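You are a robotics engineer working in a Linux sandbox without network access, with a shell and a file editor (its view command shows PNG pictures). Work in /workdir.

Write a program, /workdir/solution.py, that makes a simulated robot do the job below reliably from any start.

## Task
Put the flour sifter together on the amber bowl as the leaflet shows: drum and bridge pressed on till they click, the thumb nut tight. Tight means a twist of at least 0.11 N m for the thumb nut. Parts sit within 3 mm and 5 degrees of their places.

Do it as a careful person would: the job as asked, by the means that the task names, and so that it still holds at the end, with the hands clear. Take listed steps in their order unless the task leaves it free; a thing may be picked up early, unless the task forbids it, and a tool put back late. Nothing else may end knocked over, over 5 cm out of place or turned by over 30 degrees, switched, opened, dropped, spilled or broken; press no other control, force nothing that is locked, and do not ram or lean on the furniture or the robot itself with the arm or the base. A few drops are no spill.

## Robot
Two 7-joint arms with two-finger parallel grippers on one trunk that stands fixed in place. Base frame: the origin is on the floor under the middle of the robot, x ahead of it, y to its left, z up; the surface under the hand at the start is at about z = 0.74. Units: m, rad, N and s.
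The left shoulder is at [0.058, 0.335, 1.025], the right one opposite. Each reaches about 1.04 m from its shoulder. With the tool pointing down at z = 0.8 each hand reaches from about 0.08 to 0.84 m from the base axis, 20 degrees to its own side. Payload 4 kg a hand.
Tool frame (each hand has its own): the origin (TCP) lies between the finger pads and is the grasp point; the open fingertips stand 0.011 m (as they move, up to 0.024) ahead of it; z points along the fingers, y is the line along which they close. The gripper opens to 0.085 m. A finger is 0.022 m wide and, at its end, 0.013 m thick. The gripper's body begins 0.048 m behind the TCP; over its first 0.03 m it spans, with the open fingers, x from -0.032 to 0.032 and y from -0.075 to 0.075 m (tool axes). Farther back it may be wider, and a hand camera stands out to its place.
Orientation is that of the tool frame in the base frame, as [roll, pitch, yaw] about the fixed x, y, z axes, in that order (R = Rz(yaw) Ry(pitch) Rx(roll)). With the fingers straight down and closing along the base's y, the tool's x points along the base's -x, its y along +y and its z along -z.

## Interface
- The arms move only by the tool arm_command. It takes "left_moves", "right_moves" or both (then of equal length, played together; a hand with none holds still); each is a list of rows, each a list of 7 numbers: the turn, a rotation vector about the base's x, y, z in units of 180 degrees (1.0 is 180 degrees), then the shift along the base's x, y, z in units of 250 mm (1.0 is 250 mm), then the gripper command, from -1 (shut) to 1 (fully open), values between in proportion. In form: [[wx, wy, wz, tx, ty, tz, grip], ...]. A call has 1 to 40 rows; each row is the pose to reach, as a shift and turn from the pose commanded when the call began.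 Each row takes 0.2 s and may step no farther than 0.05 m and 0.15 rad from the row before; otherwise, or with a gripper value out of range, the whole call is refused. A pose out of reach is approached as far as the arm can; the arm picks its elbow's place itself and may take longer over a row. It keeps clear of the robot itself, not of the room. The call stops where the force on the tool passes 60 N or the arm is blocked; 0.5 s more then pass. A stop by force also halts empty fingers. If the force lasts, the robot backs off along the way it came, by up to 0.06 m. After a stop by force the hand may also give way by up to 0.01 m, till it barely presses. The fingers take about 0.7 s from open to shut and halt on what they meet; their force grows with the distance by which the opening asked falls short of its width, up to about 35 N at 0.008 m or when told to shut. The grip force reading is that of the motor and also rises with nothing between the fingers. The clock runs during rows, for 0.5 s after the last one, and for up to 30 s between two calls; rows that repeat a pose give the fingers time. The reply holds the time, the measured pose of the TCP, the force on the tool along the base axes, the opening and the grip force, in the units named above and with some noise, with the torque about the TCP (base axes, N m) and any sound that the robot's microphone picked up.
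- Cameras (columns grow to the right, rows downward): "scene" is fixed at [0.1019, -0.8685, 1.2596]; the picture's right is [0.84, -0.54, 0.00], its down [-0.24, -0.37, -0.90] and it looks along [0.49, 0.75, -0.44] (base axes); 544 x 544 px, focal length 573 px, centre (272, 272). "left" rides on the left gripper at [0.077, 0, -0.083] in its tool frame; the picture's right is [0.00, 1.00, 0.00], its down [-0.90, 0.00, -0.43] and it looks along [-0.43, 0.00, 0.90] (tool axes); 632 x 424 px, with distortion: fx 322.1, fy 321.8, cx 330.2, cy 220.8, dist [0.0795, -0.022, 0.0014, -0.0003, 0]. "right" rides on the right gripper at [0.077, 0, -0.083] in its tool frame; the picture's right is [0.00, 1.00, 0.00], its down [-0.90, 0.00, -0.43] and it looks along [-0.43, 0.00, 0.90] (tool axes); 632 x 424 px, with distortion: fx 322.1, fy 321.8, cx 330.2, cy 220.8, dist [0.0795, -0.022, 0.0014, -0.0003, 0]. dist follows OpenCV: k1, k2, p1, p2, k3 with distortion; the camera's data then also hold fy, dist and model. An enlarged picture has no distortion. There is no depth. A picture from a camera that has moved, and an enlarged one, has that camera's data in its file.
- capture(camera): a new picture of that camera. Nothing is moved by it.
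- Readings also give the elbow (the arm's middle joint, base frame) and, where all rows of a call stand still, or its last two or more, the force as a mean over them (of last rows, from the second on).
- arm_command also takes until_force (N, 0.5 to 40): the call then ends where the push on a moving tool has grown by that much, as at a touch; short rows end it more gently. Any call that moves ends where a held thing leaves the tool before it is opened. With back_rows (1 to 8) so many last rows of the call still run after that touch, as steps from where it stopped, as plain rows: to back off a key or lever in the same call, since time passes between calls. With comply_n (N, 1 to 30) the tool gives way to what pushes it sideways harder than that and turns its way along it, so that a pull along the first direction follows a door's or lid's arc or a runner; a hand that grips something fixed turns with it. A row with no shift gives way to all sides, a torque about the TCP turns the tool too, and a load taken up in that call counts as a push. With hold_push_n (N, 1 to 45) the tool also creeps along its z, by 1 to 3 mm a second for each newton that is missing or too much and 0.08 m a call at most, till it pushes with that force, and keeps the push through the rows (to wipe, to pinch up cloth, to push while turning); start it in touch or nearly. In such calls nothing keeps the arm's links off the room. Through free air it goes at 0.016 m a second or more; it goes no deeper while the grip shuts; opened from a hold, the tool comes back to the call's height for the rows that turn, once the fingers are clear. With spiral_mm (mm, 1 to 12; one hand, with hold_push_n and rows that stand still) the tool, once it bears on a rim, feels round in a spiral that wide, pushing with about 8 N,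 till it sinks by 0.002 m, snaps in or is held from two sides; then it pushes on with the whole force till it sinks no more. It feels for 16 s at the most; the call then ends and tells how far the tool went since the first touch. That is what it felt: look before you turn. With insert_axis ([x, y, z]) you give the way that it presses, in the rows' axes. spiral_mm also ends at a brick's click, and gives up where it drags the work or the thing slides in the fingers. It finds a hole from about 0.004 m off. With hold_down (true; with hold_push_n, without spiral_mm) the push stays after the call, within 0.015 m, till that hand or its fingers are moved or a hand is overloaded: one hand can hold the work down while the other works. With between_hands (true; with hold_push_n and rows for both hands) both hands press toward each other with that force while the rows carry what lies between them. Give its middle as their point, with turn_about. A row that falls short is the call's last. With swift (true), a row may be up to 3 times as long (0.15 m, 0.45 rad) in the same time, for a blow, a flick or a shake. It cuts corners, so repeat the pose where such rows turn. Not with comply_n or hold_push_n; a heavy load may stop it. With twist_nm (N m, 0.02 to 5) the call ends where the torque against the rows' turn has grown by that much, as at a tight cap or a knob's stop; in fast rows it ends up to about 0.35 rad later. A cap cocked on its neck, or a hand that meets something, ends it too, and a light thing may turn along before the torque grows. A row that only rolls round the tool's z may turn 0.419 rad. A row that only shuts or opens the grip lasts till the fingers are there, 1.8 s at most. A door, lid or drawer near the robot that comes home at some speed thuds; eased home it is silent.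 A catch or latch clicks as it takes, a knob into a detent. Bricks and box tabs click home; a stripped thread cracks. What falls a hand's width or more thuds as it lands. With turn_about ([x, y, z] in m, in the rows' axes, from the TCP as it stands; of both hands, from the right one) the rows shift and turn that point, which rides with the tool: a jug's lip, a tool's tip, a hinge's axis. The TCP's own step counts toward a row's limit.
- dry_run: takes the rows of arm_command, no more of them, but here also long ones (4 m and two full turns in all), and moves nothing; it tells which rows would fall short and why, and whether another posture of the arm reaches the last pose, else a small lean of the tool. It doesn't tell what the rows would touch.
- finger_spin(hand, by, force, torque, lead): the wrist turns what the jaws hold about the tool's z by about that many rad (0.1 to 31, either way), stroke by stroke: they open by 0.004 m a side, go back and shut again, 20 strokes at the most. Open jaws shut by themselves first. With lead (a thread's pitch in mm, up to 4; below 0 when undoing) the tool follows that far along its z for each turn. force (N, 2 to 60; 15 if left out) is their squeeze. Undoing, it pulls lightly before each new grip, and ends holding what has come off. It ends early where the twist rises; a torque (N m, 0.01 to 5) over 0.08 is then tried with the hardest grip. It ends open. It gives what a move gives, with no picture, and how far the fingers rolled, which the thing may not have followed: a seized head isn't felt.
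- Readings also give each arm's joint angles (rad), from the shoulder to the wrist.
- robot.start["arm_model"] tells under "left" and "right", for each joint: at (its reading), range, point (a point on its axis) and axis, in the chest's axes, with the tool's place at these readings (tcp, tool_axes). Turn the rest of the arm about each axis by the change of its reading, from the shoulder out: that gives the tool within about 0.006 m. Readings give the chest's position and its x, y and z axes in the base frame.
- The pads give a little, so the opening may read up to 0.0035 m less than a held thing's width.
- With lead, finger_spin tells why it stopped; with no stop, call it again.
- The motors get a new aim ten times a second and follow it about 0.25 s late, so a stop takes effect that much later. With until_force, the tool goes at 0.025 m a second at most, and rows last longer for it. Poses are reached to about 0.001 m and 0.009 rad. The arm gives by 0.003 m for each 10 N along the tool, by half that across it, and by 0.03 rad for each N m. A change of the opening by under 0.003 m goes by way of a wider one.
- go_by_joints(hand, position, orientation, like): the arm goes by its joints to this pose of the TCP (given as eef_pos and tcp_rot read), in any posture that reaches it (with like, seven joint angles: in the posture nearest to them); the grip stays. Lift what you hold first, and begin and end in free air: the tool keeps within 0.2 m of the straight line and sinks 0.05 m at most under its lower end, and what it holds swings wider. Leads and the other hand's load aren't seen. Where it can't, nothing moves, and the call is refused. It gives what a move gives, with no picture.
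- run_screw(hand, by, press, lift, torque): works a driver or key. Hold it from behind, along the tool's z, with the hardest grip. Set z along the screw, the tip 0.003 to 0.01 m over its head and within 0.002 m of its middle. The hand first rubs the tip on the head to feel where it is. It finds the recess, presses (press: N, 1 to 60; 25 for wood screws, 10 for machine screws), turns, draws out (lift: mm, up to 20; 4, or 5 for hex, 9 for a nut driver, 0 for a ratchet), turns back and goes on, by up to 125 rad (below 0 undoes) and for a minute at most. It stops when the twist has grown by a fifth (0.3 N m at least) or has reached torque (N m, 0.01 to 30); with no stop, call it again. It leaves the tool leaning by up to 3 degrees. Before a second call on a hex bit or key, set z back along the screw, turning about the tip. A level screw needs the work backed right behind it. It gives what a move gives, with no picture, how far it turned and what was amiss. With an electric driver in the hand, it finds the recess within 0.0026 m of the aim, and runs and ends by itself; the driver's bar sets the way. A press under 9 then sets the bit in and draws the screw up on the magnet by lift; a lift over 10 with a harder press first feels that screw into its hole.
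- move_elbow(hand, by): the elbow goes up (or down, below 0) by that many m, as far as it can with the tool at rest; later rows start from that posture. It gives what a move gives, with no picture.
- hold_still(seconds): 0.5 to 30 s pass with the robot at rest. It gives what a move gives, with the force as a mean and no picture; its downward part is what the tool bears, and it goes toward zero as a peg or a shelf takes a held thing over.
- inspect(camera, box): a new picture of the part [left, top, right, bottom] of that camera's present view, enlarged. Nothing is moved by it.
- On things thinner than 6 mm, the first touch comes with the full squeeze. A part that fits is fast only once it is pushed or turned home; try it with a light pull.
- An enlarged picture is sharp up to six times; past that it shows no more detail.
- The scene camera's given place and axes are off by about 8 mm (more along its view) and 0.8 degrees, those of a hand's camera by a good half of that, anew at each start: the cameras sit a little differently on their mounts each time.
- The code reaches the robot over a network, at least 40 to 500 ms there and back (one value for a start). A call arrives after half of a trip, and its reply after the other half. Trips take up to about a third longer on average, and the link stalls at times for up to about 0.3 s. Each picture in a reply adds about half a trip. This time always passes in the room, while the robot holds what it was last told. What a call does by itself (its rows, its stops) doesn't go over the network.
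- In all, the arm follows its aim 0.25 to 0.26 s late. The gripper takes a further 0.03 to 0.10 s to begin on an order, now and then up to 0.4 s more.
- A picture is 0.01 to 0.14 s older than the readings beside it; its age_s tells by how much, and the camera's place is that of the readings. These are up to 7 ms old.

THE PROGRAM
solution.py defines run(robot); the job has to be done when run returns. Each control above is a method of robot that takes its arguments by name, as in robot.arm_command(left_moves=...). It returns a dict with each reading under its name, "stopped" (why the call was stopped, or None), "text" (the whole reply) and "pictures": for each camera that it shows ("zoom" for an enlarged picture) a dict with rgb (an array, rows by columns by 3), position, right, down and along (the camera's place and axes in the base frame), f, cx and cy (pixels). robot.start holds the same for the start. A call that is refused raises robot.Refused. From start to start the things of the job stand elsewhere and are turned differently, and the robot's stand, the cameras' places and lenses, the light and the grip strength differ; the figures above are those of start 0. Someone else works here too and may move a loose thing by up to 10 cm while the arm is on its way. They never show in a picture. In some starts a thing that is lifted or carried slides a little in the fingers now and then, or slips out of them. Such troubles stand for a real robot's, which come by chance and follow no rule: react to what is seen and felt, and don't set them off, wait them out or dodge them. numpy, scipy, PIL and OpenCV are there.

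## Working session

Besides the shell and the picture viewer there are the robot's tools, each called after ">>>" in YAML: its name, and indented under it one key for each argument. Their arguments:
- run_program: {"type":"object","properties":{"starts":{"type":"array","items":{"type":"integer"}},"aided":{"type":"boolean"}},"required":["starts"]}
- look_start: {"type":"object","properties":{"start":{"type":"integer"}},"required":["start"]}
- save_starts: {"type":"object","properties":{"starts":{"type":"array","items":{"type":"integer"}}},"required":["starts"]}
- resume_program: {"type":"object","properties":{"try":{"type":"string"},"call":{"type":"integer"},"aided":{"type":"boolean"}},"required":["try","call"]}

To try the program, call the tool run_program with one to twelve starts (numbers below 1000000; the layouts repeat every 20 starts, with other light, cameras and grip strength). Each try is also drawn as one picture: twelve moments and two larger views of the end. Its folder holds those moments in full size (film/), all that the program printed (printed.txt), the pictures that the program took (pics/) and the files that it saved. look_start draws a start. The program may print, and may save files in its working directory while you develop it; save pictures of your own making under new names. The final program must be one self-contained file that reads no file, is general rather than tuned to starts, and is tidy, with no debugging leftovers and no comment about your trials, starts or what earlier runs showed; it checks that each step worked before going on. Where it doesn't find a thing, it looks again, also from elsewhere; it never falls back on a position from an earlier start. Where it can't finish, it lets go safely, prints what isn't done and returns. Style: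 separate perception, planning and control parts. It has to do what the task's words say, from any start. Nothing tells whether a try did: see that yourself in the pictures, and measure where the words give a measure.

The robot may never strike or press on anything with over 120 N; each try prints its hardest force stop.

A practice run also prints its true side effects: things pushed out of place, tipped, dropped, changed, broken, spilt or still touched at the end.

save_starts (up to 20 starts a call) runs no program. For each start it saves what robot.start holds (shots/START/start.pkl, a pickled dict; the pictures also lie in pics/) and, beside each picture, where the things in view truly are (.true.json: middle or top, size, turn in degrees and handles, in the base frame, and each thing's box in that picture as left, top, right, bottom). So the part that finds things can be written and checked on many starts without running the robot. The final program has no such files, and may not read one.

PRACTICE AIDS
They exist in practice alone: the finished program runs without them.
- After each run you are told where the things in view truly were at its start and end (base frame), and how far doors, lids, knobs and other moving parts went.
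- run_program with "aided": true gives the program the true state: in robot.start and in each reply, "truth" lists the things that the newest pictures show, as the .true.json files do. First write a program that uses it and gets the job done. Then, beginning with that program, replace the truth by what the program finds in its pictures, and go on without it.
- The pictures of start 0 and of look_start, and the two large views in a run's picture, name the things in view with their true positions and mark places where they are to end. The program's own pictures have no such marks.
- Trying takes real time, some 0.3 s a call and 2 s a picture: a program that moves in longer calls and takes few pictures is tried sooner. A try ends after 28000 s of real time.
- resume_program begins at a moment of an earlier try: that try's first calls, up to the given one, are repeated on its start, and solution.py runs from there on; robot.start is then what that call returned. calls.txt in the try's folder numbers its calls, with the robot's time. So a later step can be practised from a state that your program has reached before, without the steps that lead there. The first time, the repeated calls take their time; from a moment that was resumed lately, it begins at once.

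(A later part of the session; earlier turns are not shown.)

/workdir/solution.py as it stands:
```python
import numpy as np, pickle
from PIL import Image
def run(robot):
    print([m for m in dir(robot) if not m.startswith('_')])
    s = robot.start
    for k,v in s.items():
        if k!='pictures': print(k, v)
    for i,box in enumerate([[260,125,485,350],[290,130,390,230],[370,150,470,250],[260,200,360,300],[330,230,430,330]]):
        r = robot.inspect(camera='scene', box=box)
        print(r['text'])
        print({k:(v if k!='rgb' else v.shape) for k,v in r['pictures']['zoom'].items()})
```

View /workdir/pics/all_scene.png

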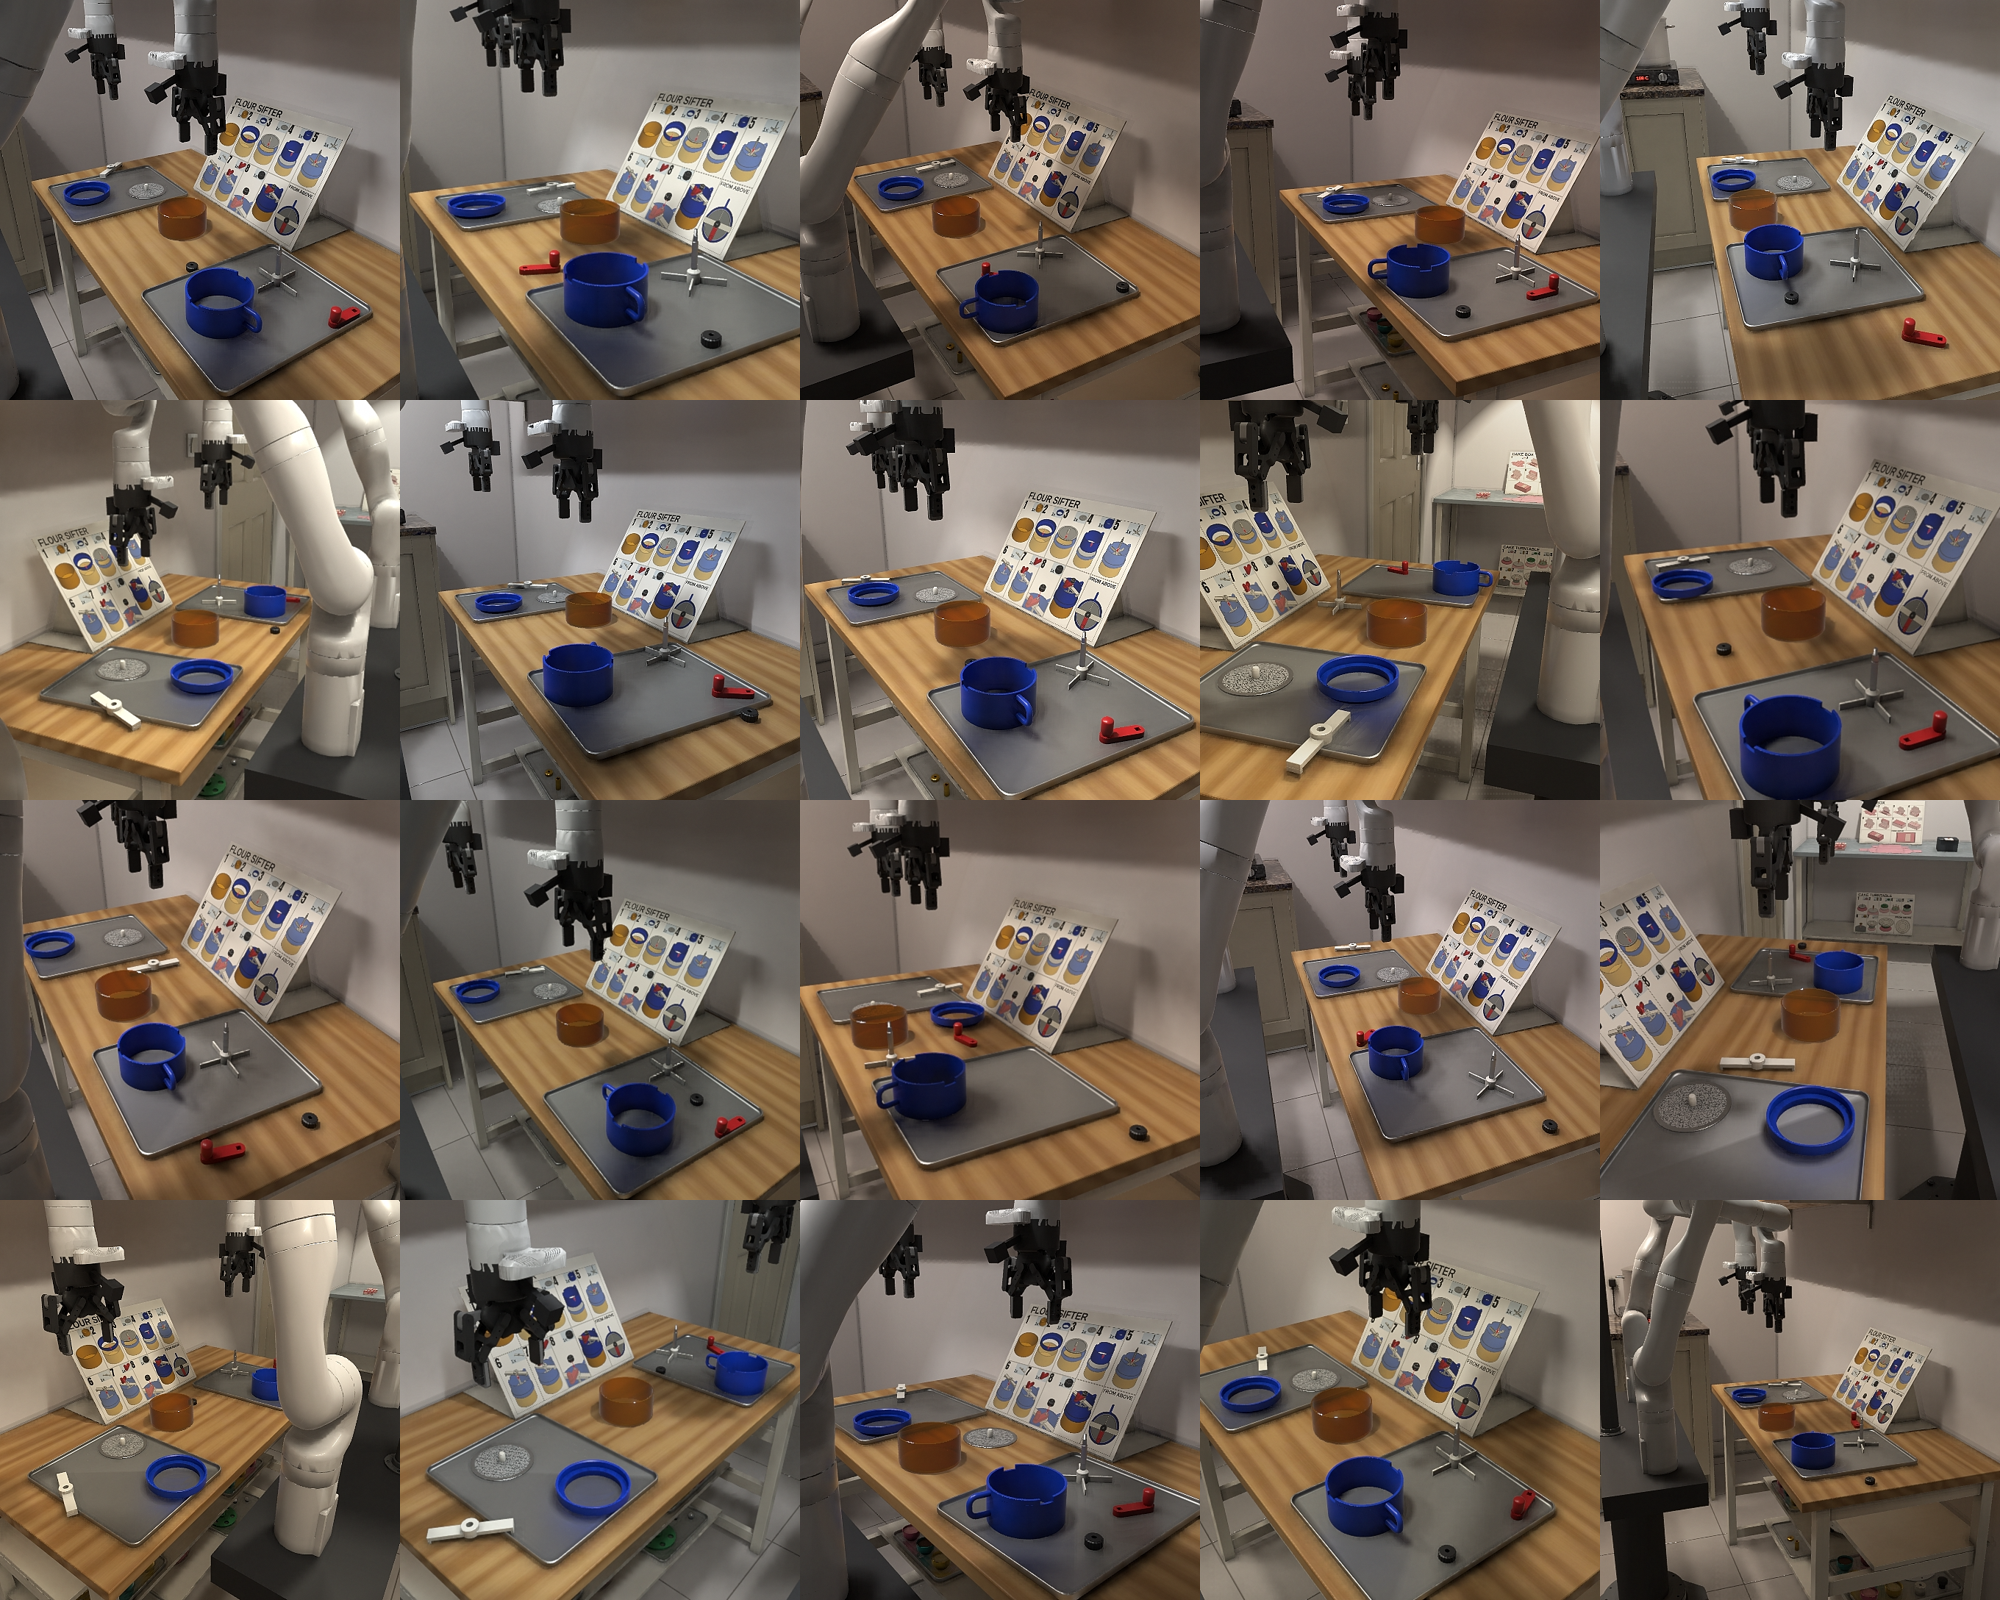

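```bash
cd /workdir; cat > /tmp/m.py <<'EOF'
from PIL import Image
for c in ['left','right']:
    W=Image.new('RGB',(4*474,5*318))
    for i in range(20):
        W.paste(Image.open(f'shots/{i}/pics/000_{c}.png').resize((474,318)),((i%4)*474,(i//4)*318))
    W.save(f'pics/all_{c}.png')
import pickle, numpy as np
from scipy.spatial.transform import Rotation as R
np.set_printoptions(precision=4,suppress=True,linewidth=200)
for i in range(20):
    s=pickle.load(open(f'shots/{i}/start.pkl','rb'))
    for h in ['left','right']:
        p=s['pictures'][h]
        Rt=R.from_euler('xyz',s[h+'_tcp_rot']).as_matrix()
        print(i,h,p['rgb'].shape,Rt.T@(p['position']-np.array(s[h+'_eef_pos'])),Rt.T@p['along'],{k:v for k,v in p.items() if k not in('rgb','position','right','down','along')}, s[h+'_joint angles'])
EOF
python3 /tmp/m.py
```

```text
0 left (424, 632, 3) [ 0.0771  0.0004 -0.0829] [-0.4308 -0.0031  0.9024] {'f': 322.1, 'cx': 330.2, 'cy': 220.8, 'fy': 321.8, 'dist': array([ 0.0795, -0.022 ,  0.0014, -0.0003,  0.    ]), 'model': 'radial', 'age_s': 0.018} [-0.457, 0.623, -1.227, 1.447, 0.585, 1.477, 2.381]
0 right (424, 632, 3) [ 0.0771  0.0003 -0.0835] [-0.4297 -0.0023  0.903 ] {'f': 322.1, 'cx': 330.2, 'cy': 220.8, 'fy': 321.8, 'dist': array([ 0.0795, -0.022 ,  0.0014, -0.0003,  0.    ]), 'model': 'radial', 'age_s': 0.027} [-0.428, 0.548, -1.059, 1.504, 0.482, 1.37, 2.478]
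1 left (424, 632, 3) [ 0.077  -0.0004 -0.0832] [-0.4307 -0.0011  0.9026] {'f': 322.1, 'cx': 330.2, 'cy': 220.8, 'fy': 321.8, 'dist': array([ 0.0795, -0.022 ,  0.0014, -0.0003,  0.    ]), 'model': 'radial', 'age_s': 0.022} [-0.939, 0.602, -1.602, 1.573, 0.602, 1.585, 2.484]
1 right (424, 632, 3) [ 0.0769 -0.0001 -0.0839] [-0.4301  0.0006  0.9027] {'f': 322.1, 'cx': 330.2, 'cy': 220.8, 'fy': 321.8, 'dist': array([ 0.0795, -0.022 ,  0.0014, -0.0003,  0.    ]), 'model': 'radial', 'age_s': 0.045} [0.611, 0.293, -0.171, 1.524, 0.054, 1.328, 2.353]
2 left (424, 632, 3) [ 0.0766 -0.0001 -0.0832] [-0.4299  0.001   0.9028] {'f': 322.1, 'cx': 330.2, 'cy': 220.8, 'fy': 321.8, 'dist': array([ 0.0795, -0.022 ,  0.0014, -0.0003,  0.    ]), 'model': 'radial', 'age_s': 0.035} [-0.281, 0.55, -0.892, 1.497, 0.436, 1.302, 2.487]
2 right (424, 632, 3) [ 0.0768  0.     -0.0834] [-0.4301  0.001   0.9028] {'f': 322.1, 'cx': 330.2, 'cy': 220.8, 'fy': 321.8, 'dist': array([ 0.0795, -0.022 ,  0.0014, -0.0003,  0.    ]), 'model': 'radial', 'age_s': 0.025} [-0.175, 0.565, -0.836, 1.41, 0.421, 1.349, 2.468]
3 left (424, 632, 3) [ 0.0764  0.     -0.0831] [-0.4293  0.0005  0.9032] {'f': 322.1, 'cx': 330.2, 'cy': 220.8, 'fy': 321.8, 'dist': array([ 0.0795, -0.022 ,  0.0014, -0.0003,  0.    ]), 'model': 'radial', 'age_s': 0.051} [-0.079, 0.546, -0.705, 1.382, 0.353, 1.339, 2.506]
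3 right (424, 632, 3) [ 0.0769 -0.0002 -0.0837] [-0.4281  0.0005  0.9038] {'f': 322.1, 'cx': 330.2, 'cy': 220.8, 'fy': 321.8, 'dist': array([ 0.0795, -0.022 ,  0.0014, -0.0003,  0.    ]), 'model': 'radial', 'age_s': 0.029} [-0.236, 0.281, -0.834, 1.468, 0.208, 1.484, 2.543]
4 left (424, 632, 3) [ 0.0773  0.0004 -0.0835] [-0.4302 -0.0009  0.9027] {'f': 322.1, 'cx': 330.2, 'cy': 220.8, 'fy': 321.8, 'dist': array([ 0.0795, -0.022 ,  0.0014, -0.0003,  0.    ]), 'model': 'radial', 'age_s': 0.03} [-0.243, 0.3, -0.536, 1.447, 0.152, 1.436, 2.847]
4 right (424, 632, 3) [ 0.0768  0.0002 -0.0837] [-0.4301 -0.0001  0.9028] {'f': 322.1, 'cx': 330.2, 'cy': 220.8, 'fy': 321.8, 'dist': array([ 0.0795, -0.022 ,  0.0014, -0.0003,  0.    ]), 'model': 'radial', 'age_s': 0.053} [0.066, 0.593, -0.602, 1.319, 0.332, 1.328, 2.475]
5 left (424, 632, 3) [ 0.0764  0.0003 -0.0833] [-0.4321 -0.0012  0.9018] {'f': 322.1, 'cx': 330.2, 'cy': 220.8, 'fy': 321.8, 'dist': array([ 0.0795, -0.022 ,  0.0014, -0.0003,  0.    ]), 'model': 'radial', 'age_s': 0.042} [-0.087, 0.459, -0.543, 1.504, 0.244, 1.246, 2.653]
5 right (424, 632, 3) [ 0.0765 -0.     -0.0836] [-0.4315 -0.0007  0.9021] {'f': 322.1, 'cx': 330.2, 'cy': 220.8, 'fy': 321.8, 'dist': array([ 0.0795, -0.022 ,  0.0014, -0.0003,  0.    ]), 'model': 'radial', 'age_s': 0.045} [0.271, 0.367, -0.393, 1.346, 0.138, 1.456, 2.487]
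6 left (424, 632, 3) [ 0.0764 -0.0001 -0.0831] [-0.431  -0.0004  0.9024] {'f': 322.1, 'cx': 330.2, 'cy': 220.8, 'fy': 321.8, 'dist': array([ 0.0795, -0.022 ,  0.0014, -0.0003,  0.    ]), 'model': 'radial', 'age_s': 0.051} [2.337, -0.777, 1.377, 1.546, 0.77, 1.723, 2.253]
6 right (424, 632, 3) [ 0.0772 -0.0003 -0.0834] [-0.4315  0.0002  0.9021] {'f': 322.1, 'cx': 330.2, 'cy': 220.8, 'fy': 321.8, 'dist': array([ 0.0795, -0.022 ,  0.0014, -0.0003,  0.    ]), 'model': 'radial', 'age_s': 0.05} [-0.063, 0.525, -0.686, 1.328, 0.328, 1.4, 2.531]
7 left (424, 632, 3) [ 0.0764  0.0003 -0.0831] [-0.431  -0.0009  0.9024] {'f': 322.1, 'cx': 330.2, 'cy': 220.8, 'fy': 321.8, 'dist': array([ 0.0795, -0.022 ,  0.0014, -0.0003,  0.    ]), 'model': 'radial', 'age_s': 0.018} [-0.005, 0.565, 0.735, 1.311, -0.374, 1.401, -2.419]
7 right (424, 632, 3) [ 0.0767 -0.0002 -0.0836] [-0.4311 -0.0007  0.9024] {'f': 322.1, 'cx': 330.2, 'cy': 220.8, 'fy': 321.8, 'dist': array([ 0.0795, -0.022 ,  0.0014, -0.0003,  0.    ]), 'model': 'radial', 'age_s': 0.036} [0.731, 0.325, -0.056, 1.459, 0.019, 1.358, 2.354]
8 left (424, 632, 3) [ 0.0769  0.0002 -0.0832] [-0.4291  0.0011  0.9033] {'f': 322.1, 'cx': 330.2, 'cy': 220.8, 'fy': 321.8, 'dist': array([ 0.0795, -0.022 ,  0.0014, -0.0003,  0.    ]), 'model': 'radial', 'age_s': 0.125} [0.471, 0.4, 1.11, 1.569, -0.361, 1.398, -2.471]
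8 right (424, 632, 3) [ 0.0766  0.     -0.0835] [-0.4297 -0.0001  0.9029] {'f': 322.1, 'cx': 330.2, 'cy': 220.8, 'fy': 321.8, 'dist': array([ 0.0795, -0.022 ,  0.0014, -0.0003,  0.    ]), 'model': 'radial', 'age_s': 0.11} [0.908, 0.412, 0.08, 1.164, -0.031, 1.567, 2.307]
9 left (424, 632, 3) [ 0.0765 -0.0006 -0.0831] [-0.4311 -0.0011  0.9023] {'f': 322.1, 'cx': 330.2, 'cy': 220.8, 'fy': 321.8, 'dist': array([ 0.0795, -0.022 ,  0.0014, -0.0003,  0.    ]), 'model': 'radial', 'age_s': 0.028} [0.093, 0.592, 0.845, 1.333, -0.438, 1.403, -2.405]
9 right (424, 632, 3) [ 0.0772 -0.0002 -0.0836] [-0.4304 -0.0021  0.9027] {'f': 322.1, 'cx': 330.2, 'cy': 220.8, 'fy': 321.8, 'dist': array([ 0.0795, -0.022 ,  0.0014, -0.0003,  0.    ]), 'model': 'radial', 'age_s': 0.034} [0.688, 0.335, -0.098, 1.56, 0.033, 1.248, 2.351]
10 left (424, 632, 3) [ 0.0765  0.0004 -0.0833] [-0.4317 -0.0005  0.902 ] {'f': 322.1, 'cx': 330.2, 'cy': 220.8, 'fy': 321.8, 'dist': array([ 0.0795, -0.022 ,  0.0014, -0.0003,  0.    ]), 'model': 'radial', 'age_s': 0.023} [-0.656, 0.51, -1.222, 1.553, 0.482, 1.417, 2.543]
10 right (424, 632, 3) [ 0.0767  0.0003 -0.0836] [-0.4317 -0.0005  0.902 ] {'f': 322.1, 'cx': 330.2, 'cy': 220.8, 'fy': 321.8, 'dist': array([ 0.0795, -0.022 ,  0.0014, -0.0003,  0.    ]), 'model': 'radial', 'age_s': 0.03} [0.613, 0.267, -0.154, 1.447, 0.04, 1.429, 2.375]
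11 left (424, 632, 3) [ 0.0766  0.0003 -0.0831] [-0.4297  0.0003  0.903 ] {'f': 322.1, 'cx': 330.2, 'cy': 220.8, 'fy': 321.8, 'dist': array([ 0.0795, -0.022 ,  0.0014, -0.0003,  0.    ]), 'model': 'radial', 'age_s': 0.092} [-0.033, 0.213, -0.508, 1.517, 0.103, 1.438, 2.662]
11 right (424, 632, 3) [ 0.0768 -0.0001 -0.0837] [-0.4303  0.0002  0.9027] {'f': 322.1, 'cx': 330.2, 'cy': 220.8, 'fy': 321.8, 'dist': array([ 0.0795, -0.022 ,  0.0014, -0.0003,  0.    ]), 'model': 'radial', 'age_s': 0.08} [-0.649, 0.572, -1.323, 1.511, 0.555, 1.487, 2.461]
12 left (424, 632, 3) [ 0.0774 -0.     -0.0831] [-0.4315  0.0011  0.9022] {'f': 322.1, 'cx': 330.2, 'cy': 220.8, 'fy': 321.8, 'dist': array([ 0.0795, -0.022 ,  0.0014, -0.0003,  0.    ]), 'model': 'radial', 'age_s': 0.038} [-0.311, 0.389, -0.712, 1.522, 0.258, 1.326, 2.716]
12 right (424, 632, 3) [ 0.0773  0.0003 -0.0833] [-0.4319 -0.0002  0.9019] {'f': 322.1, 'cx': 330.2, 'cy': 220.8, 'fy': 321.8, 'dist': array([ 0.0795, -0.022 ,  0.0014, -0.0003,  0.    ]), 'model': 'radial', 'age_s': 0.037} [0.389, 0.421, -0.297, 1.36, 0.12, 1.379, 2.457]
13 left (424, 632, 3) [ 0.0773  0.0002 -0.083 ] [-0.4308  0.0012  0.9024] {'f': 322.1, 'cx': 330.2, 'cy': 220.8, 'fy': 321.8, 'dist': array([ 0.0795, -0.022 ,  0.0014, -0.0003,  0.    ]), 'model': 'radial', 'age_s': 0.042} [0.188, 0.333, 0.609, 1.522, -0.194, 1.347, -2.704]
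13 right (424, 632, 3) [ 0.0767 -0.0001 -0.0834] [-0.4304 -0.      0.9026] {'f': 322.1, 'cx': 330.2, 'cy': 220.8, 'fy': 321.8, 'dist': array([ 0.0795, -0.022 ,  0.0014, -0.0003,  0.    ]), 'model': 'radial', 'age_s': 0.021} [0.346, 0.469, -0.386, 1.435, 0.18, 1.272, 2.396]
14 left (424, 632, 3) [ 0.0772  0.0002 -0.0832] [-0.4289  0.0002  0.9034] {'f': 322.1, 'cx': 330.2, 'cy': 220.8, 'fy': 321.8, 'dist': array([ 0.0795, -0.022 ,  0.0014, -0.0003,  0.    ]), 'model': 'radial', 'age_s': 0.032} [-0.119, 0.328, -0.422, 1.484, 0.136, 1.358, 2.829]
14 right (424, 632, 3) [ 0.076   0.0003 -0.0825] [-0.4295 -0.0004  0.9031] {'f': 322.1, 'cx': 330.2, 'cy': 220.8, 'fy': 321.8, 'dist': array([ 0.0795, -0.022 ,  0.0014, -0.0003,  0.    ]), 'model': 'radial', 'age_s': 0.024} [0.211, 0.393, -0.489, 1.391, 0.183, 1.403, 2.442]
15 left (424, 632, 3) [ 0.0772 -0.0006 -0.083 ] [-0.4295  0.0008  0.9031] {'f': 322.1, 'cx': 330.2, 'cy': 220.8, 'fy': 321.8, 'dist': array([ 0.0795, -0.022 ,  0.0014, -0.0003,  0.    ]), 'model': 'radial', 'age_s': 0.03} [0.23, 0.276, 0.62, 1.562, -0.162, 1.356, -2.737]
15 right (424, 632, 3) [ 0.0771 -0.     -0.0833] [-0.4295  0.0008  0.9032] {'f': 322.1, 'cx': 330.2, 'cy': 220.8, 'fy': 321.8, 'dist': array([ 0.0795, -0.022 ,  0.0014, -0.0003,  0.    ]), 'model': 'radial', 'age_s': 0.035} [0.283, 0.394, -0.419, 1.316, 0.157, 1.463, 2.452]
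16 left (424, 632, 3) [ 0.077   0.0001 -0.0831] [-0.4317  0.002   0.902 ] {'f': 322.1, 'cx': 330.2, 'cy': 220.8, 'fy': 321.8, 'dist': array([ 0.0795, -0.022 ,  0.0014, -0.0003,  0.    ]), 'model': 'radial', 'age_s': 0.05} [0.188, 0.494, 0.578, 1.354, -0.267, 1.37, -2.756]
16 right (424, 632, 3) [ 0.0767  0.0002 -0.0833] [-0.4314  0.0011  0.9022] {'f': 322.1, 'cx': 330.2, 'cy': 220.8, 'fy': 321.8, 'dist': array([ 0.0795, -0.022 ,  0.0014, -0.0003,  0.    ]), 'model': 'radial', 'age_s': 0.052} [0.112, 0.349, -0.56, 1.381, 0.185, 1.463, 2.478]
17 left (424, 632, 3) [ 0.0773 -0.0002 -0.0834] [-0.4306 -0.0001  0.9026] {'f': 322.1, 'cx': 330.2, 'cy': 220.8, 'fy': 321.8, 'dist': array([ 0.0795, -0.022 ,  0.0014, -0.0003,  0.    ]), 'model': 'radial', 'age_s': 0.026} [-0.082, 0.346, -0.735, 1.527, 0.234, 1.36, 2.468]
17 right (424, 632, 3) [ 0.077   0.0002 -0.0839] [-0.43   -0.0005  0.9029] {'f': 322.1, 'cx': 330.2, 'cy': 220.8, 'fy': 321.8, 'dist': array([ 0.0795, -0.022 ,  0.0014, -0.0003,  0.    ]), 'model': 'radial', 'age_s': 0.03} [-0.45, 0.565, -1.127, 1.47, 0.513, 1.426, 2.452]
18 left (424, 632, 3) [ 0.077  -0.0005 -0.0832] [-0.4302  0.0021  0.9027] {'f': 322.1, 'cx': 330.2, 'cy': 220.8, 'fy': 321.8, 'dist': array([ 0.0795, -0.022 ,  0.0014, -0.0003,  0.    ]), 'model': 'radial', 'age_s': 0.034} [0.862, 0.26, 1.066, 1.616, -0.23, 1.401, -2.913]
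18 right (424, 632, 3) [ 0.0773 -0.0005 -0.0835] [-0.4313  0.0012  0.9023] {'f': 322.1, 'cx': 330.2, 'cy': 220.8, 'fy': 321.8, 'dist': array([ 0.0795, -0.022 ,  0.0014, -0.0003,  0.    ]), 'model': 'radial', 'age_s': 0.043} [0.016, 0.581, -0.689, 1.264, 0.36, 1.417, 2.468]
19 left (424, 632, 3) [ 0.0769  0.0004 -0.0831] [-0.4309  0.0008  0.9024] {'f': 322.1, 'cx': 330.2, 'cy': 220.8, 'fy': 321.8, 'dist': array([ 0.0795, -0.022 ,  0.0014, -0.0003,  0.    ]), 'model': 'radial', 'age_s': 0.043} [-0.007, 0.29, -0.6, 1.443, 0.162, 1.459, 2.55]
19 right (424, 632, 3) [ 0.0767  0.     -0.0835] [-0.4311  0.0013  0.9023] {'f': 322.1, 'cx': 330.2, 'cy': 220.8, 'fy': 321.8, 'dist': array([ 0.0795, -0.022 ,  0.0014, -0.0003,  0.    ]), 'model': 'radial', 'age_s': 0.046} [-0.007, 0.332, -0.656, 1.449, 0.202, 1.429, 2.491]
```

```bash
mkdir -p /workdir/dev; cd /workdir; cat > dev/lib0.py <<'EOF'
import numpy as np, pickle, time
from PIL import Image
from scipy.spatial.transform import Rotation as Rot
np.set_printoptions(precision=4, suppress=True, linewidth=200)
DOWN = np.diag([-1., 1., -1.])
def rz(a): return Rot.from_rotvec([0,0,a]).as_matrix()
def ry(a): return Rot.from_rotvec([0,a,0]).as_matrix()
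def rx(a): return Rot.from_rotvec([a,0,0]).as_matrix()
CAM_P = np.array([0.077,0,-0.083]); CAM_A=np.array([-0.4305,0,0.9026]); CAM_R=np.array([0,1.,0]); CAM_D=np.cross(CAM_A,CAM_R)
class Bot:
    def __init__(s, robot):
        s.r=robot; s.last=robot.start; s.grip={'left':1.,'right':1.}; s.log=[]
        s.truth={t['name']:t for t in robot.start.get('truth',[])}
    def upd(s,r):
        if 'left_eef_pos' in r: s.last=r
        for t in r.get('truth',[]) or []: s.truth[t['name']]=t
        return r
    def pose(s,h):
        return np.array(s.last[h+'_eef_pos']), Rot.from_euler('xyz',s.last[h+'_tcp_rot']).as_matrix()
    def move(s,h,p=None,R=None,grip=None,step=0.04,ang=0.14,hold=0,**kw):
        p0,R0=s.pose(h)
        p=p0 if p is None else np.array(p,float); R=R0 if R is None else R
        if grip is not None: s.grip[h]=grip
        d=p-p0; w=Rot.from_matrix(R@R0.T).as_rotvec()
        n=max(1,int(np.ceil(max(np.linalg.norm(d)/step,np.linalg.norm(w)/ang))))
        if n+hold>40:
            f=0.5
            s.move(h,p0+d*f,Rot.from_rotvec(w*f).as_matrix()@R0,step=step,ang=ang,**kw)
            return s.move(h,p,R,step=step,ang=ang,hold=hold,**kw)
        rows=[list(w*k/n/np.pi)+list(d*k/n/0.25)+[s.grip[h]] for k in range(1,n+1)]
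        rows+= [rows[-1]]*hold
        r=s.upd(s.r.arm_command(**{h+'_moves':[[float(x) for x in q] for q in rows]},**kw))
        if r['stopped']: print('STOPPED',r['stopped'])
        return r
    def view(s,h,target,dist,R):
        cam=np.array(target)-dist*(R@CAM_A)
        return s.move(h,cam-R@CAM_P,R)
    def snap(s,cam,name,box=None):
        r=s.upd(s.r.capture(camera=cam) if box is None else s.r.inspect(camera=cam,box=box))
        pic=r['pictures']['zoom' if box else cam]
        s.log.append((name,pic,{k:v for k,v in s.last.items() if k not in('pictures',)}))
        Image.fromarray(pic['rgb']).save(name+'.png')
        return pic
    def save(s): pickle.dump(s.log,open('log.pkl','wb'))
EOF
cat > dev/e1.py <<'EOF'
def run(robot):
    b=Bot(robot); T=b.truth
    c=np.array(T['sifter leaflet']['centre'])
    R=ry(-0.5)@DOWN
    r=b.move('left',[0.4,0.4,1.05],DOWN)
    print(r['text'], r['pictures'].keys())
    r=b.view('right',c,0.36,R)
    print(r['text'])
    b.snap('right','leaf')
    k=0
    for y in (60,200):
      for x in (130,230,330,430):
        b.snap('right',f'leaf{k}',[x,y,x+140,y+140]); k+=1
    b.save()
EOF
cat dev/lib0.py dev/e1.py > solution.py
```

```text
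(no output)
```

>>> run_program:
  starts: [0]
  aided: true

```text
start 0: the program ran to its end; ended at 7 s after 11 calls; force stops 0; side effects: none; picture: runs/003_start0/film.png
truly, at the start (base frame, m): amber bowl middle [0.548, -0.07, 0.77], turned -65.0 degrees; sifter collar middle [0.407, 0.228, 0.757], turned -95.0 degrees; mesh disc middle [0.572, 0.183, 0.754], turned -91.0 degrees; sifter paddle middle [0.588, -0.373, 0.79], turned 3.0 degrees; sifter crank middle [0.617, -0.516, 0.762], turned 178.0 degrees; sifter drum middle [0.441, -0.406, 0.775], turned -170.0 degrees; sifter bridge middle [0.543, 0.385, 0.755], turned 43.0 degrees; thumb nut middle [0.474, -0.235, 0.747], turned 153.0 degrees; mesh tray middle [0.494, 0.224, 0.746], turned -91.0 degrees; drum tray middle [0.51, -0.395, 0.746], turned -90.0 degrees; sifter leaflet middle [0.792, -0.09, 0.873], turned -90.0 degrees
truly, at the end (base frame, m): amber bowl middle [0.548, -0.07, 0.77], turned -65.0 degrees; sifter collar middle [0.407, 0.228, 0.757], turned -95.0 degrees; mesh disc middle [0.572, 0.183, 0.754], turned -91.0 degrees; sifter paddle middle [0.588, -0.373, 0.79], turned 3.0 degrees; sifter crank middle [0.617, -0.516, 0.762], turned 178.0 degrees; sifter drum middle [0.441, -0.406, 0.775], turned -170.0 degrees; sifter bridge middle [0.543, 0.385, 0.755], turned 43.0 degrees; thumb nut middle [0.474, -0.235, 0.747], turned 153.0 degrees; sifter leaflet middle [0.792, -0.09, 0.873], turned -90.0 degrees; mesh tray middle [0.494, 0.224, 0.746], turned -91.0 degrees; drum tray middle [0.51, -0.395, 0.746], turned -90.0 degrees
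time_s: 1.6
left_eef_pos: [0.4005, 0.4006, 1.0499]
left_tcp_rot: [-3.14, 0.003, 3.142]
left_ft_force: [0.2, 0.7, -0.2]
left_torque: [-0.01, 0.01, -0.01]
left_gripper_width: 0.0854
left_grip_force: 0.1
left_joint angles: [-1.253, 0.487, -1.539, 1.71, 0.492, 1.428, 2.787]
left_elbow: [0.1079, 0.5172, 1.4005]
right_eef_pos: [0.4915, -0.2321, 1.0179]
right_tcp_rot: [3.14, 0.0, 3.142]
right_ft_force: [0.7, -0.1, 1.0]
right_torque: [-0.01, 0.0, 0.01]
right_gripper_width: 0.0855
right_grip_force: 0.1
right_joint angles: [-0.428, 0.55, -1.059, 1.503, 0.482, 1.372, 2.478]
right_elbow: [0.252, -0.4261, 1.3883]
left joints allow a turn about the tool's z of: [0.873, -6.283]
chest position: [-0.0, -0.0001, 1.0249]
chest axes: [[1.0, 0.0, 0.0], [0.0, 1.0, 0.0], [0.0, 0.0, 1.0]] dict_keys([])
time_s: 4.1
left_eef_pos: [0.4006, 0.4006, 1.0498]
left_tcp_rot: [3.142, 0.0, 3.141]
left_ft_force: [-0.5, 0.1, 0.7]
left_torque: [-0.03, -0.02, 0.0]
left_gripper_width: 0.0854
left_grip_force: 0.0
left_joint angles: [-1.246, 0.489, -1.534, 1.707, 0.492, 1.433, 2.784]
left_elbow: [0.1101, 0.5176, 1.4003]
right_eef_pos: [0.6081, -0.0918, 1.0479]
right_tcp_rot: [-3.142, 0.501, 3.141]
right_ft_force: [0.2, -0.6, 0.3]
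right_torque: [0.04, -0.01, 0.03]
right_gripper_width: 0.0855
right_grip_force: 0.2
right_joint angles: [0.007, 0.545, -0.873, 1.445, 0.866, 1.063, 2.077]
right_elbow: [0.2784, -0.3379, 1.389]
right joints allow a turn about the tool's z of: [6.283, -1.047]
chest position: [-0.0, -0.0001, 1.0249]
chest axes: [[1.0, 0.0, 0.0], [0.0, 1.0, 0.0], [0.0, 0.0, 1.0]]
```

```bash
cd /workdir; ls runs/003_start0; cat > dev/mont.py <<'EOF'
import sys
from PIL import Image, ImageDraw
def mont(files,out,cols=3,w=None,rot=0,label=True):
    ims=[Image.open(f).convert('RGB').rotate(rot) for f in files]
    if w: ims=[i.resize((w,int(i.height*w/i.width)),Image.LANCZOS) for i in ims]
    W=max(i.width for i in ims);H=max(i.height for i in ims)
    rows=(len(ims)+cols-1)//cols
    M=Image.new('RGB',(W*cols,H*rows))
    for k,i in enumerate(ims):
        if label: ImageDraw.Draw(i).text((3,3),'/'.join(files[k].split('/')[-3:]),fill=(255,255,0))
        M.paste(i,((k%cols)*W,(k//cols)*H))
    M.save(out)
if __name__=='__main__':
    out=sys.argv[1];cols=int(sys.argv[2]);w=int(sys.argv[3]);rot=int(sys.argv[4])
    mont(sys.argv[5:],out,cols,w or None,rot)
EOF
python3 dev/mont.py pics/m.png 3 0 180 runs/003_start0/leaf.png runs/003_start0/leaf[0-7].png
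```

```text
calls.txt
film
film.png
leaf.png
leaf0.png
leaf1.png
leaf2.png
leaf3.png
leaf4.png
leaf5.png
leaf6.png
leaf7.png
log.pkl
pics
printed.txt
solution.py
```

View /workdir/pics/m.png

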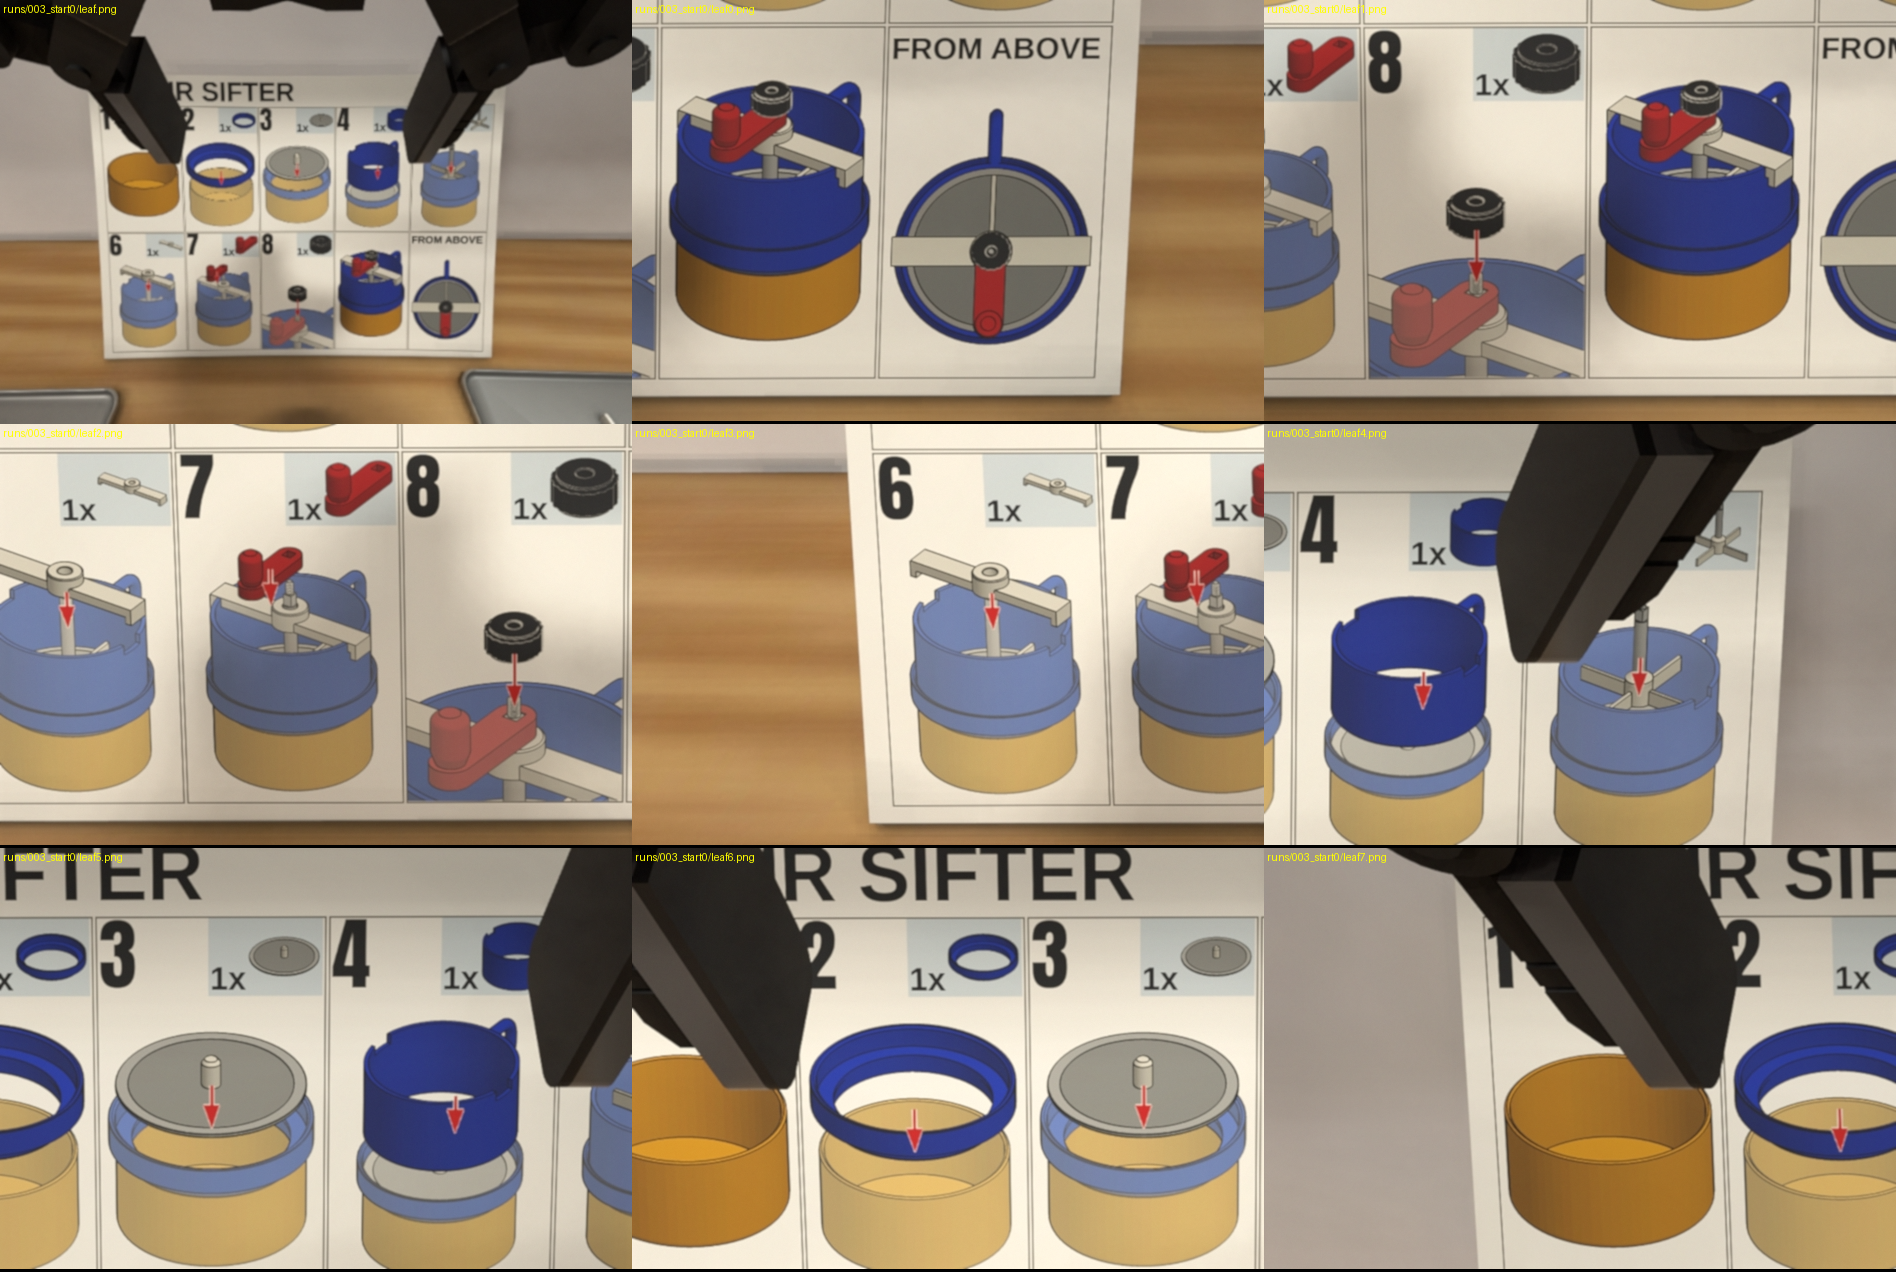

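```bash
cd /workdir; cat >> dev/lib0.py <<'EOF'
    def zoom_at(s,h,name,P,size):
        p,R=s.pose(h)
        c=p+R@CAM_P; d=np.array(P)-c
        z=d@(R@CAM_A); u=330.2+322*(d@(R@CAM_R))/z; v=220.8+322*(d@(R@CAM_D))/z
        w=max(size*322/z/2, 53); hh=w*424/632
        u=np.clip(u,w,632-w); v=np.clip(v,hh,424-hh)
        return s.snap(h,name,[int(u-w),int(v-hh),int(u+w),int(v+hh)])
    def view2(s,h,target,dist,R,off=0.25):
        a=CAM_A*np.cos(off)-CAM_D*np.sin(off)
        cam=np.array(target)-dist*(R@a)
        return s.move(h,cam-R@CAM_P,R)
EOF
cat > dev/e2.py <<'EOF'
def run(robot):
    b=Bot(robot); T=dict(b.truth)
    b.move('left',[0.4,0.4,1.05],DOWN)
    for h,names in (('right',['amber bowl','thumb nut','sifter paddle','sifter crank','sifter drum']),('left',['sifter collar','mesh disc','sifter bridge'])):
        for n in names:
            t=T[n]; c=np.array(t['centre']); nm=n.split()[-1]; sz=max(max(t['size'][:2]),1.5*t['size'][2])*1.25
            if max(t['size'][:2])>0.1 and nm!='bridge': sz=0.22
            p,R=b.pose(h); b.move(h,[p[0],p[1],max(p[2],0.95)],DOWN)
            b.move(h,[c[0],c[1],0.95],DOWN)
            b.view2(h,c,0.24,DOWN,0.44)
            b.zoom_at(h,nm+'_top',c,sz)
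            R=ry(-0.85)@DOWN
            p,_=b.pose(h)
            b.view2(h,c,0.27,R,0.25)
            print(n,b.pose(h)[0])
            b.zoom_at(h,nm+'_side',c,sz)
            if nm=='paddle': b.zoom_at(h,nm+'_side2',c+[0,0,0.03],0.05); b.zoom_at(h,nm+'_side3',c-[0,0,0.03],0.05)
        p,R=b.pose(h); b.move(h,[p[0],p[1],max(p[2],1.0)],DOWN)
    b.save()
EOF
cat dev/lib0.py dev/e2.py > solution.py
```

```text
(no output)
```

>>> run_program:
  starts: [0]
  aided: true

```text
start 0: the program ran to its end; ended at 78 s after 53 calls; force stops 0; side effects: none; picture: runs/004_start0/film.png
truly, at the start (base frame, m): amber bowl middle [0.548, -0.07, 0.77], turned -65.0 degrees; sifter collar middle [0.407, 0.228, 0.757], turned -95.0 degrees; mesh disc middle [0.572, 0.183, 0.754], turned -91.0 degrees; sifter paddle middle [0.588, -0.373, 0.79], turned 3.0 degrees; sifter crank middle [0.617, -0.516, 0.762], turned 178.0 degrees; sifter drum middle [0.441, -0.406, 0.775], turned -170.0 degrees; sifter bridge middle [0.543, 0.385, 0.755], turned 43.0 degrees; thumb nut middle [0.474, -0.235, 0.747], turned 153.0 degrees; mesh tray middle [0.494, 0.224, 0.746], turned -91.0 degrees; drum tray middle [0.51, -0.395, 0.746], turned -90.0 degrees; sifter leaflet middle [0.792, -0.09, 0.873], turned -90.0 degrees
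truly, at the end (base frame, m): amber bowl middle [0.548, -0.07, 0.77], turned -65.0 degrees; sifter collar middle [0.407, 0.228, 0.757], turned -95.0 degrees; mesh disc middle [0.572, 0.183, 0.754], turned -91.0 degrees; sifter paddle middle [0.588, -0.373, 0.79], turned 3.0 degrees; sifter crank middle [0.617, -0.516, 0.762], turned 178.0 degrees; sifter drum middle [0.441, -0.406, 0.775], turned -170.0 degrees; sifter bridge middle [0.543, 0.385, 0.755], turned 43.0 degrees; thumb nut middle [0.474, -0.235, 0.747], turned 153.0 degrees; drum tray middle [0.51, -0.395, 0.746], turned -90.0 degrees; mesh tray middle [0.494, 0.224, 0.746], turned -91.0 degrees
amber bowl [ 0.4283 -0.07    0.9085]
thumb nut [ 0.4131 -0.2361  0.891 ]
sifter paddle [ 0.4791 -0.3738  0.9296]
sifter crank [ 0.497  -0.5166  0.9012]
sifter drum [ 0.3849 -0.4083  0.9208]
sifter collar [0.3648 0.2287 0.9035]
mesh disc [0.4576 0.1835 0.8942]
sifter bridge [0.4579 0.3844 0.897 ]
```

```bash
cd /workdir; d=runs/004_start0; grep STOP $d/printed.txt; python3 dev/mont.py pics/m.png 3 0 180 $d/{bowl,nut,paddle}_top.png $d/{bowl,nut,paddle}_side.png $d/paddle_side[23].png $d/crank_top.png;  python3 dev/mont.py pics/m2.png 3 0 180 $d/crank_side.png $d/{drum,collar,disc,bridge}_{top,side}.png
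```

```text
(no output)
```

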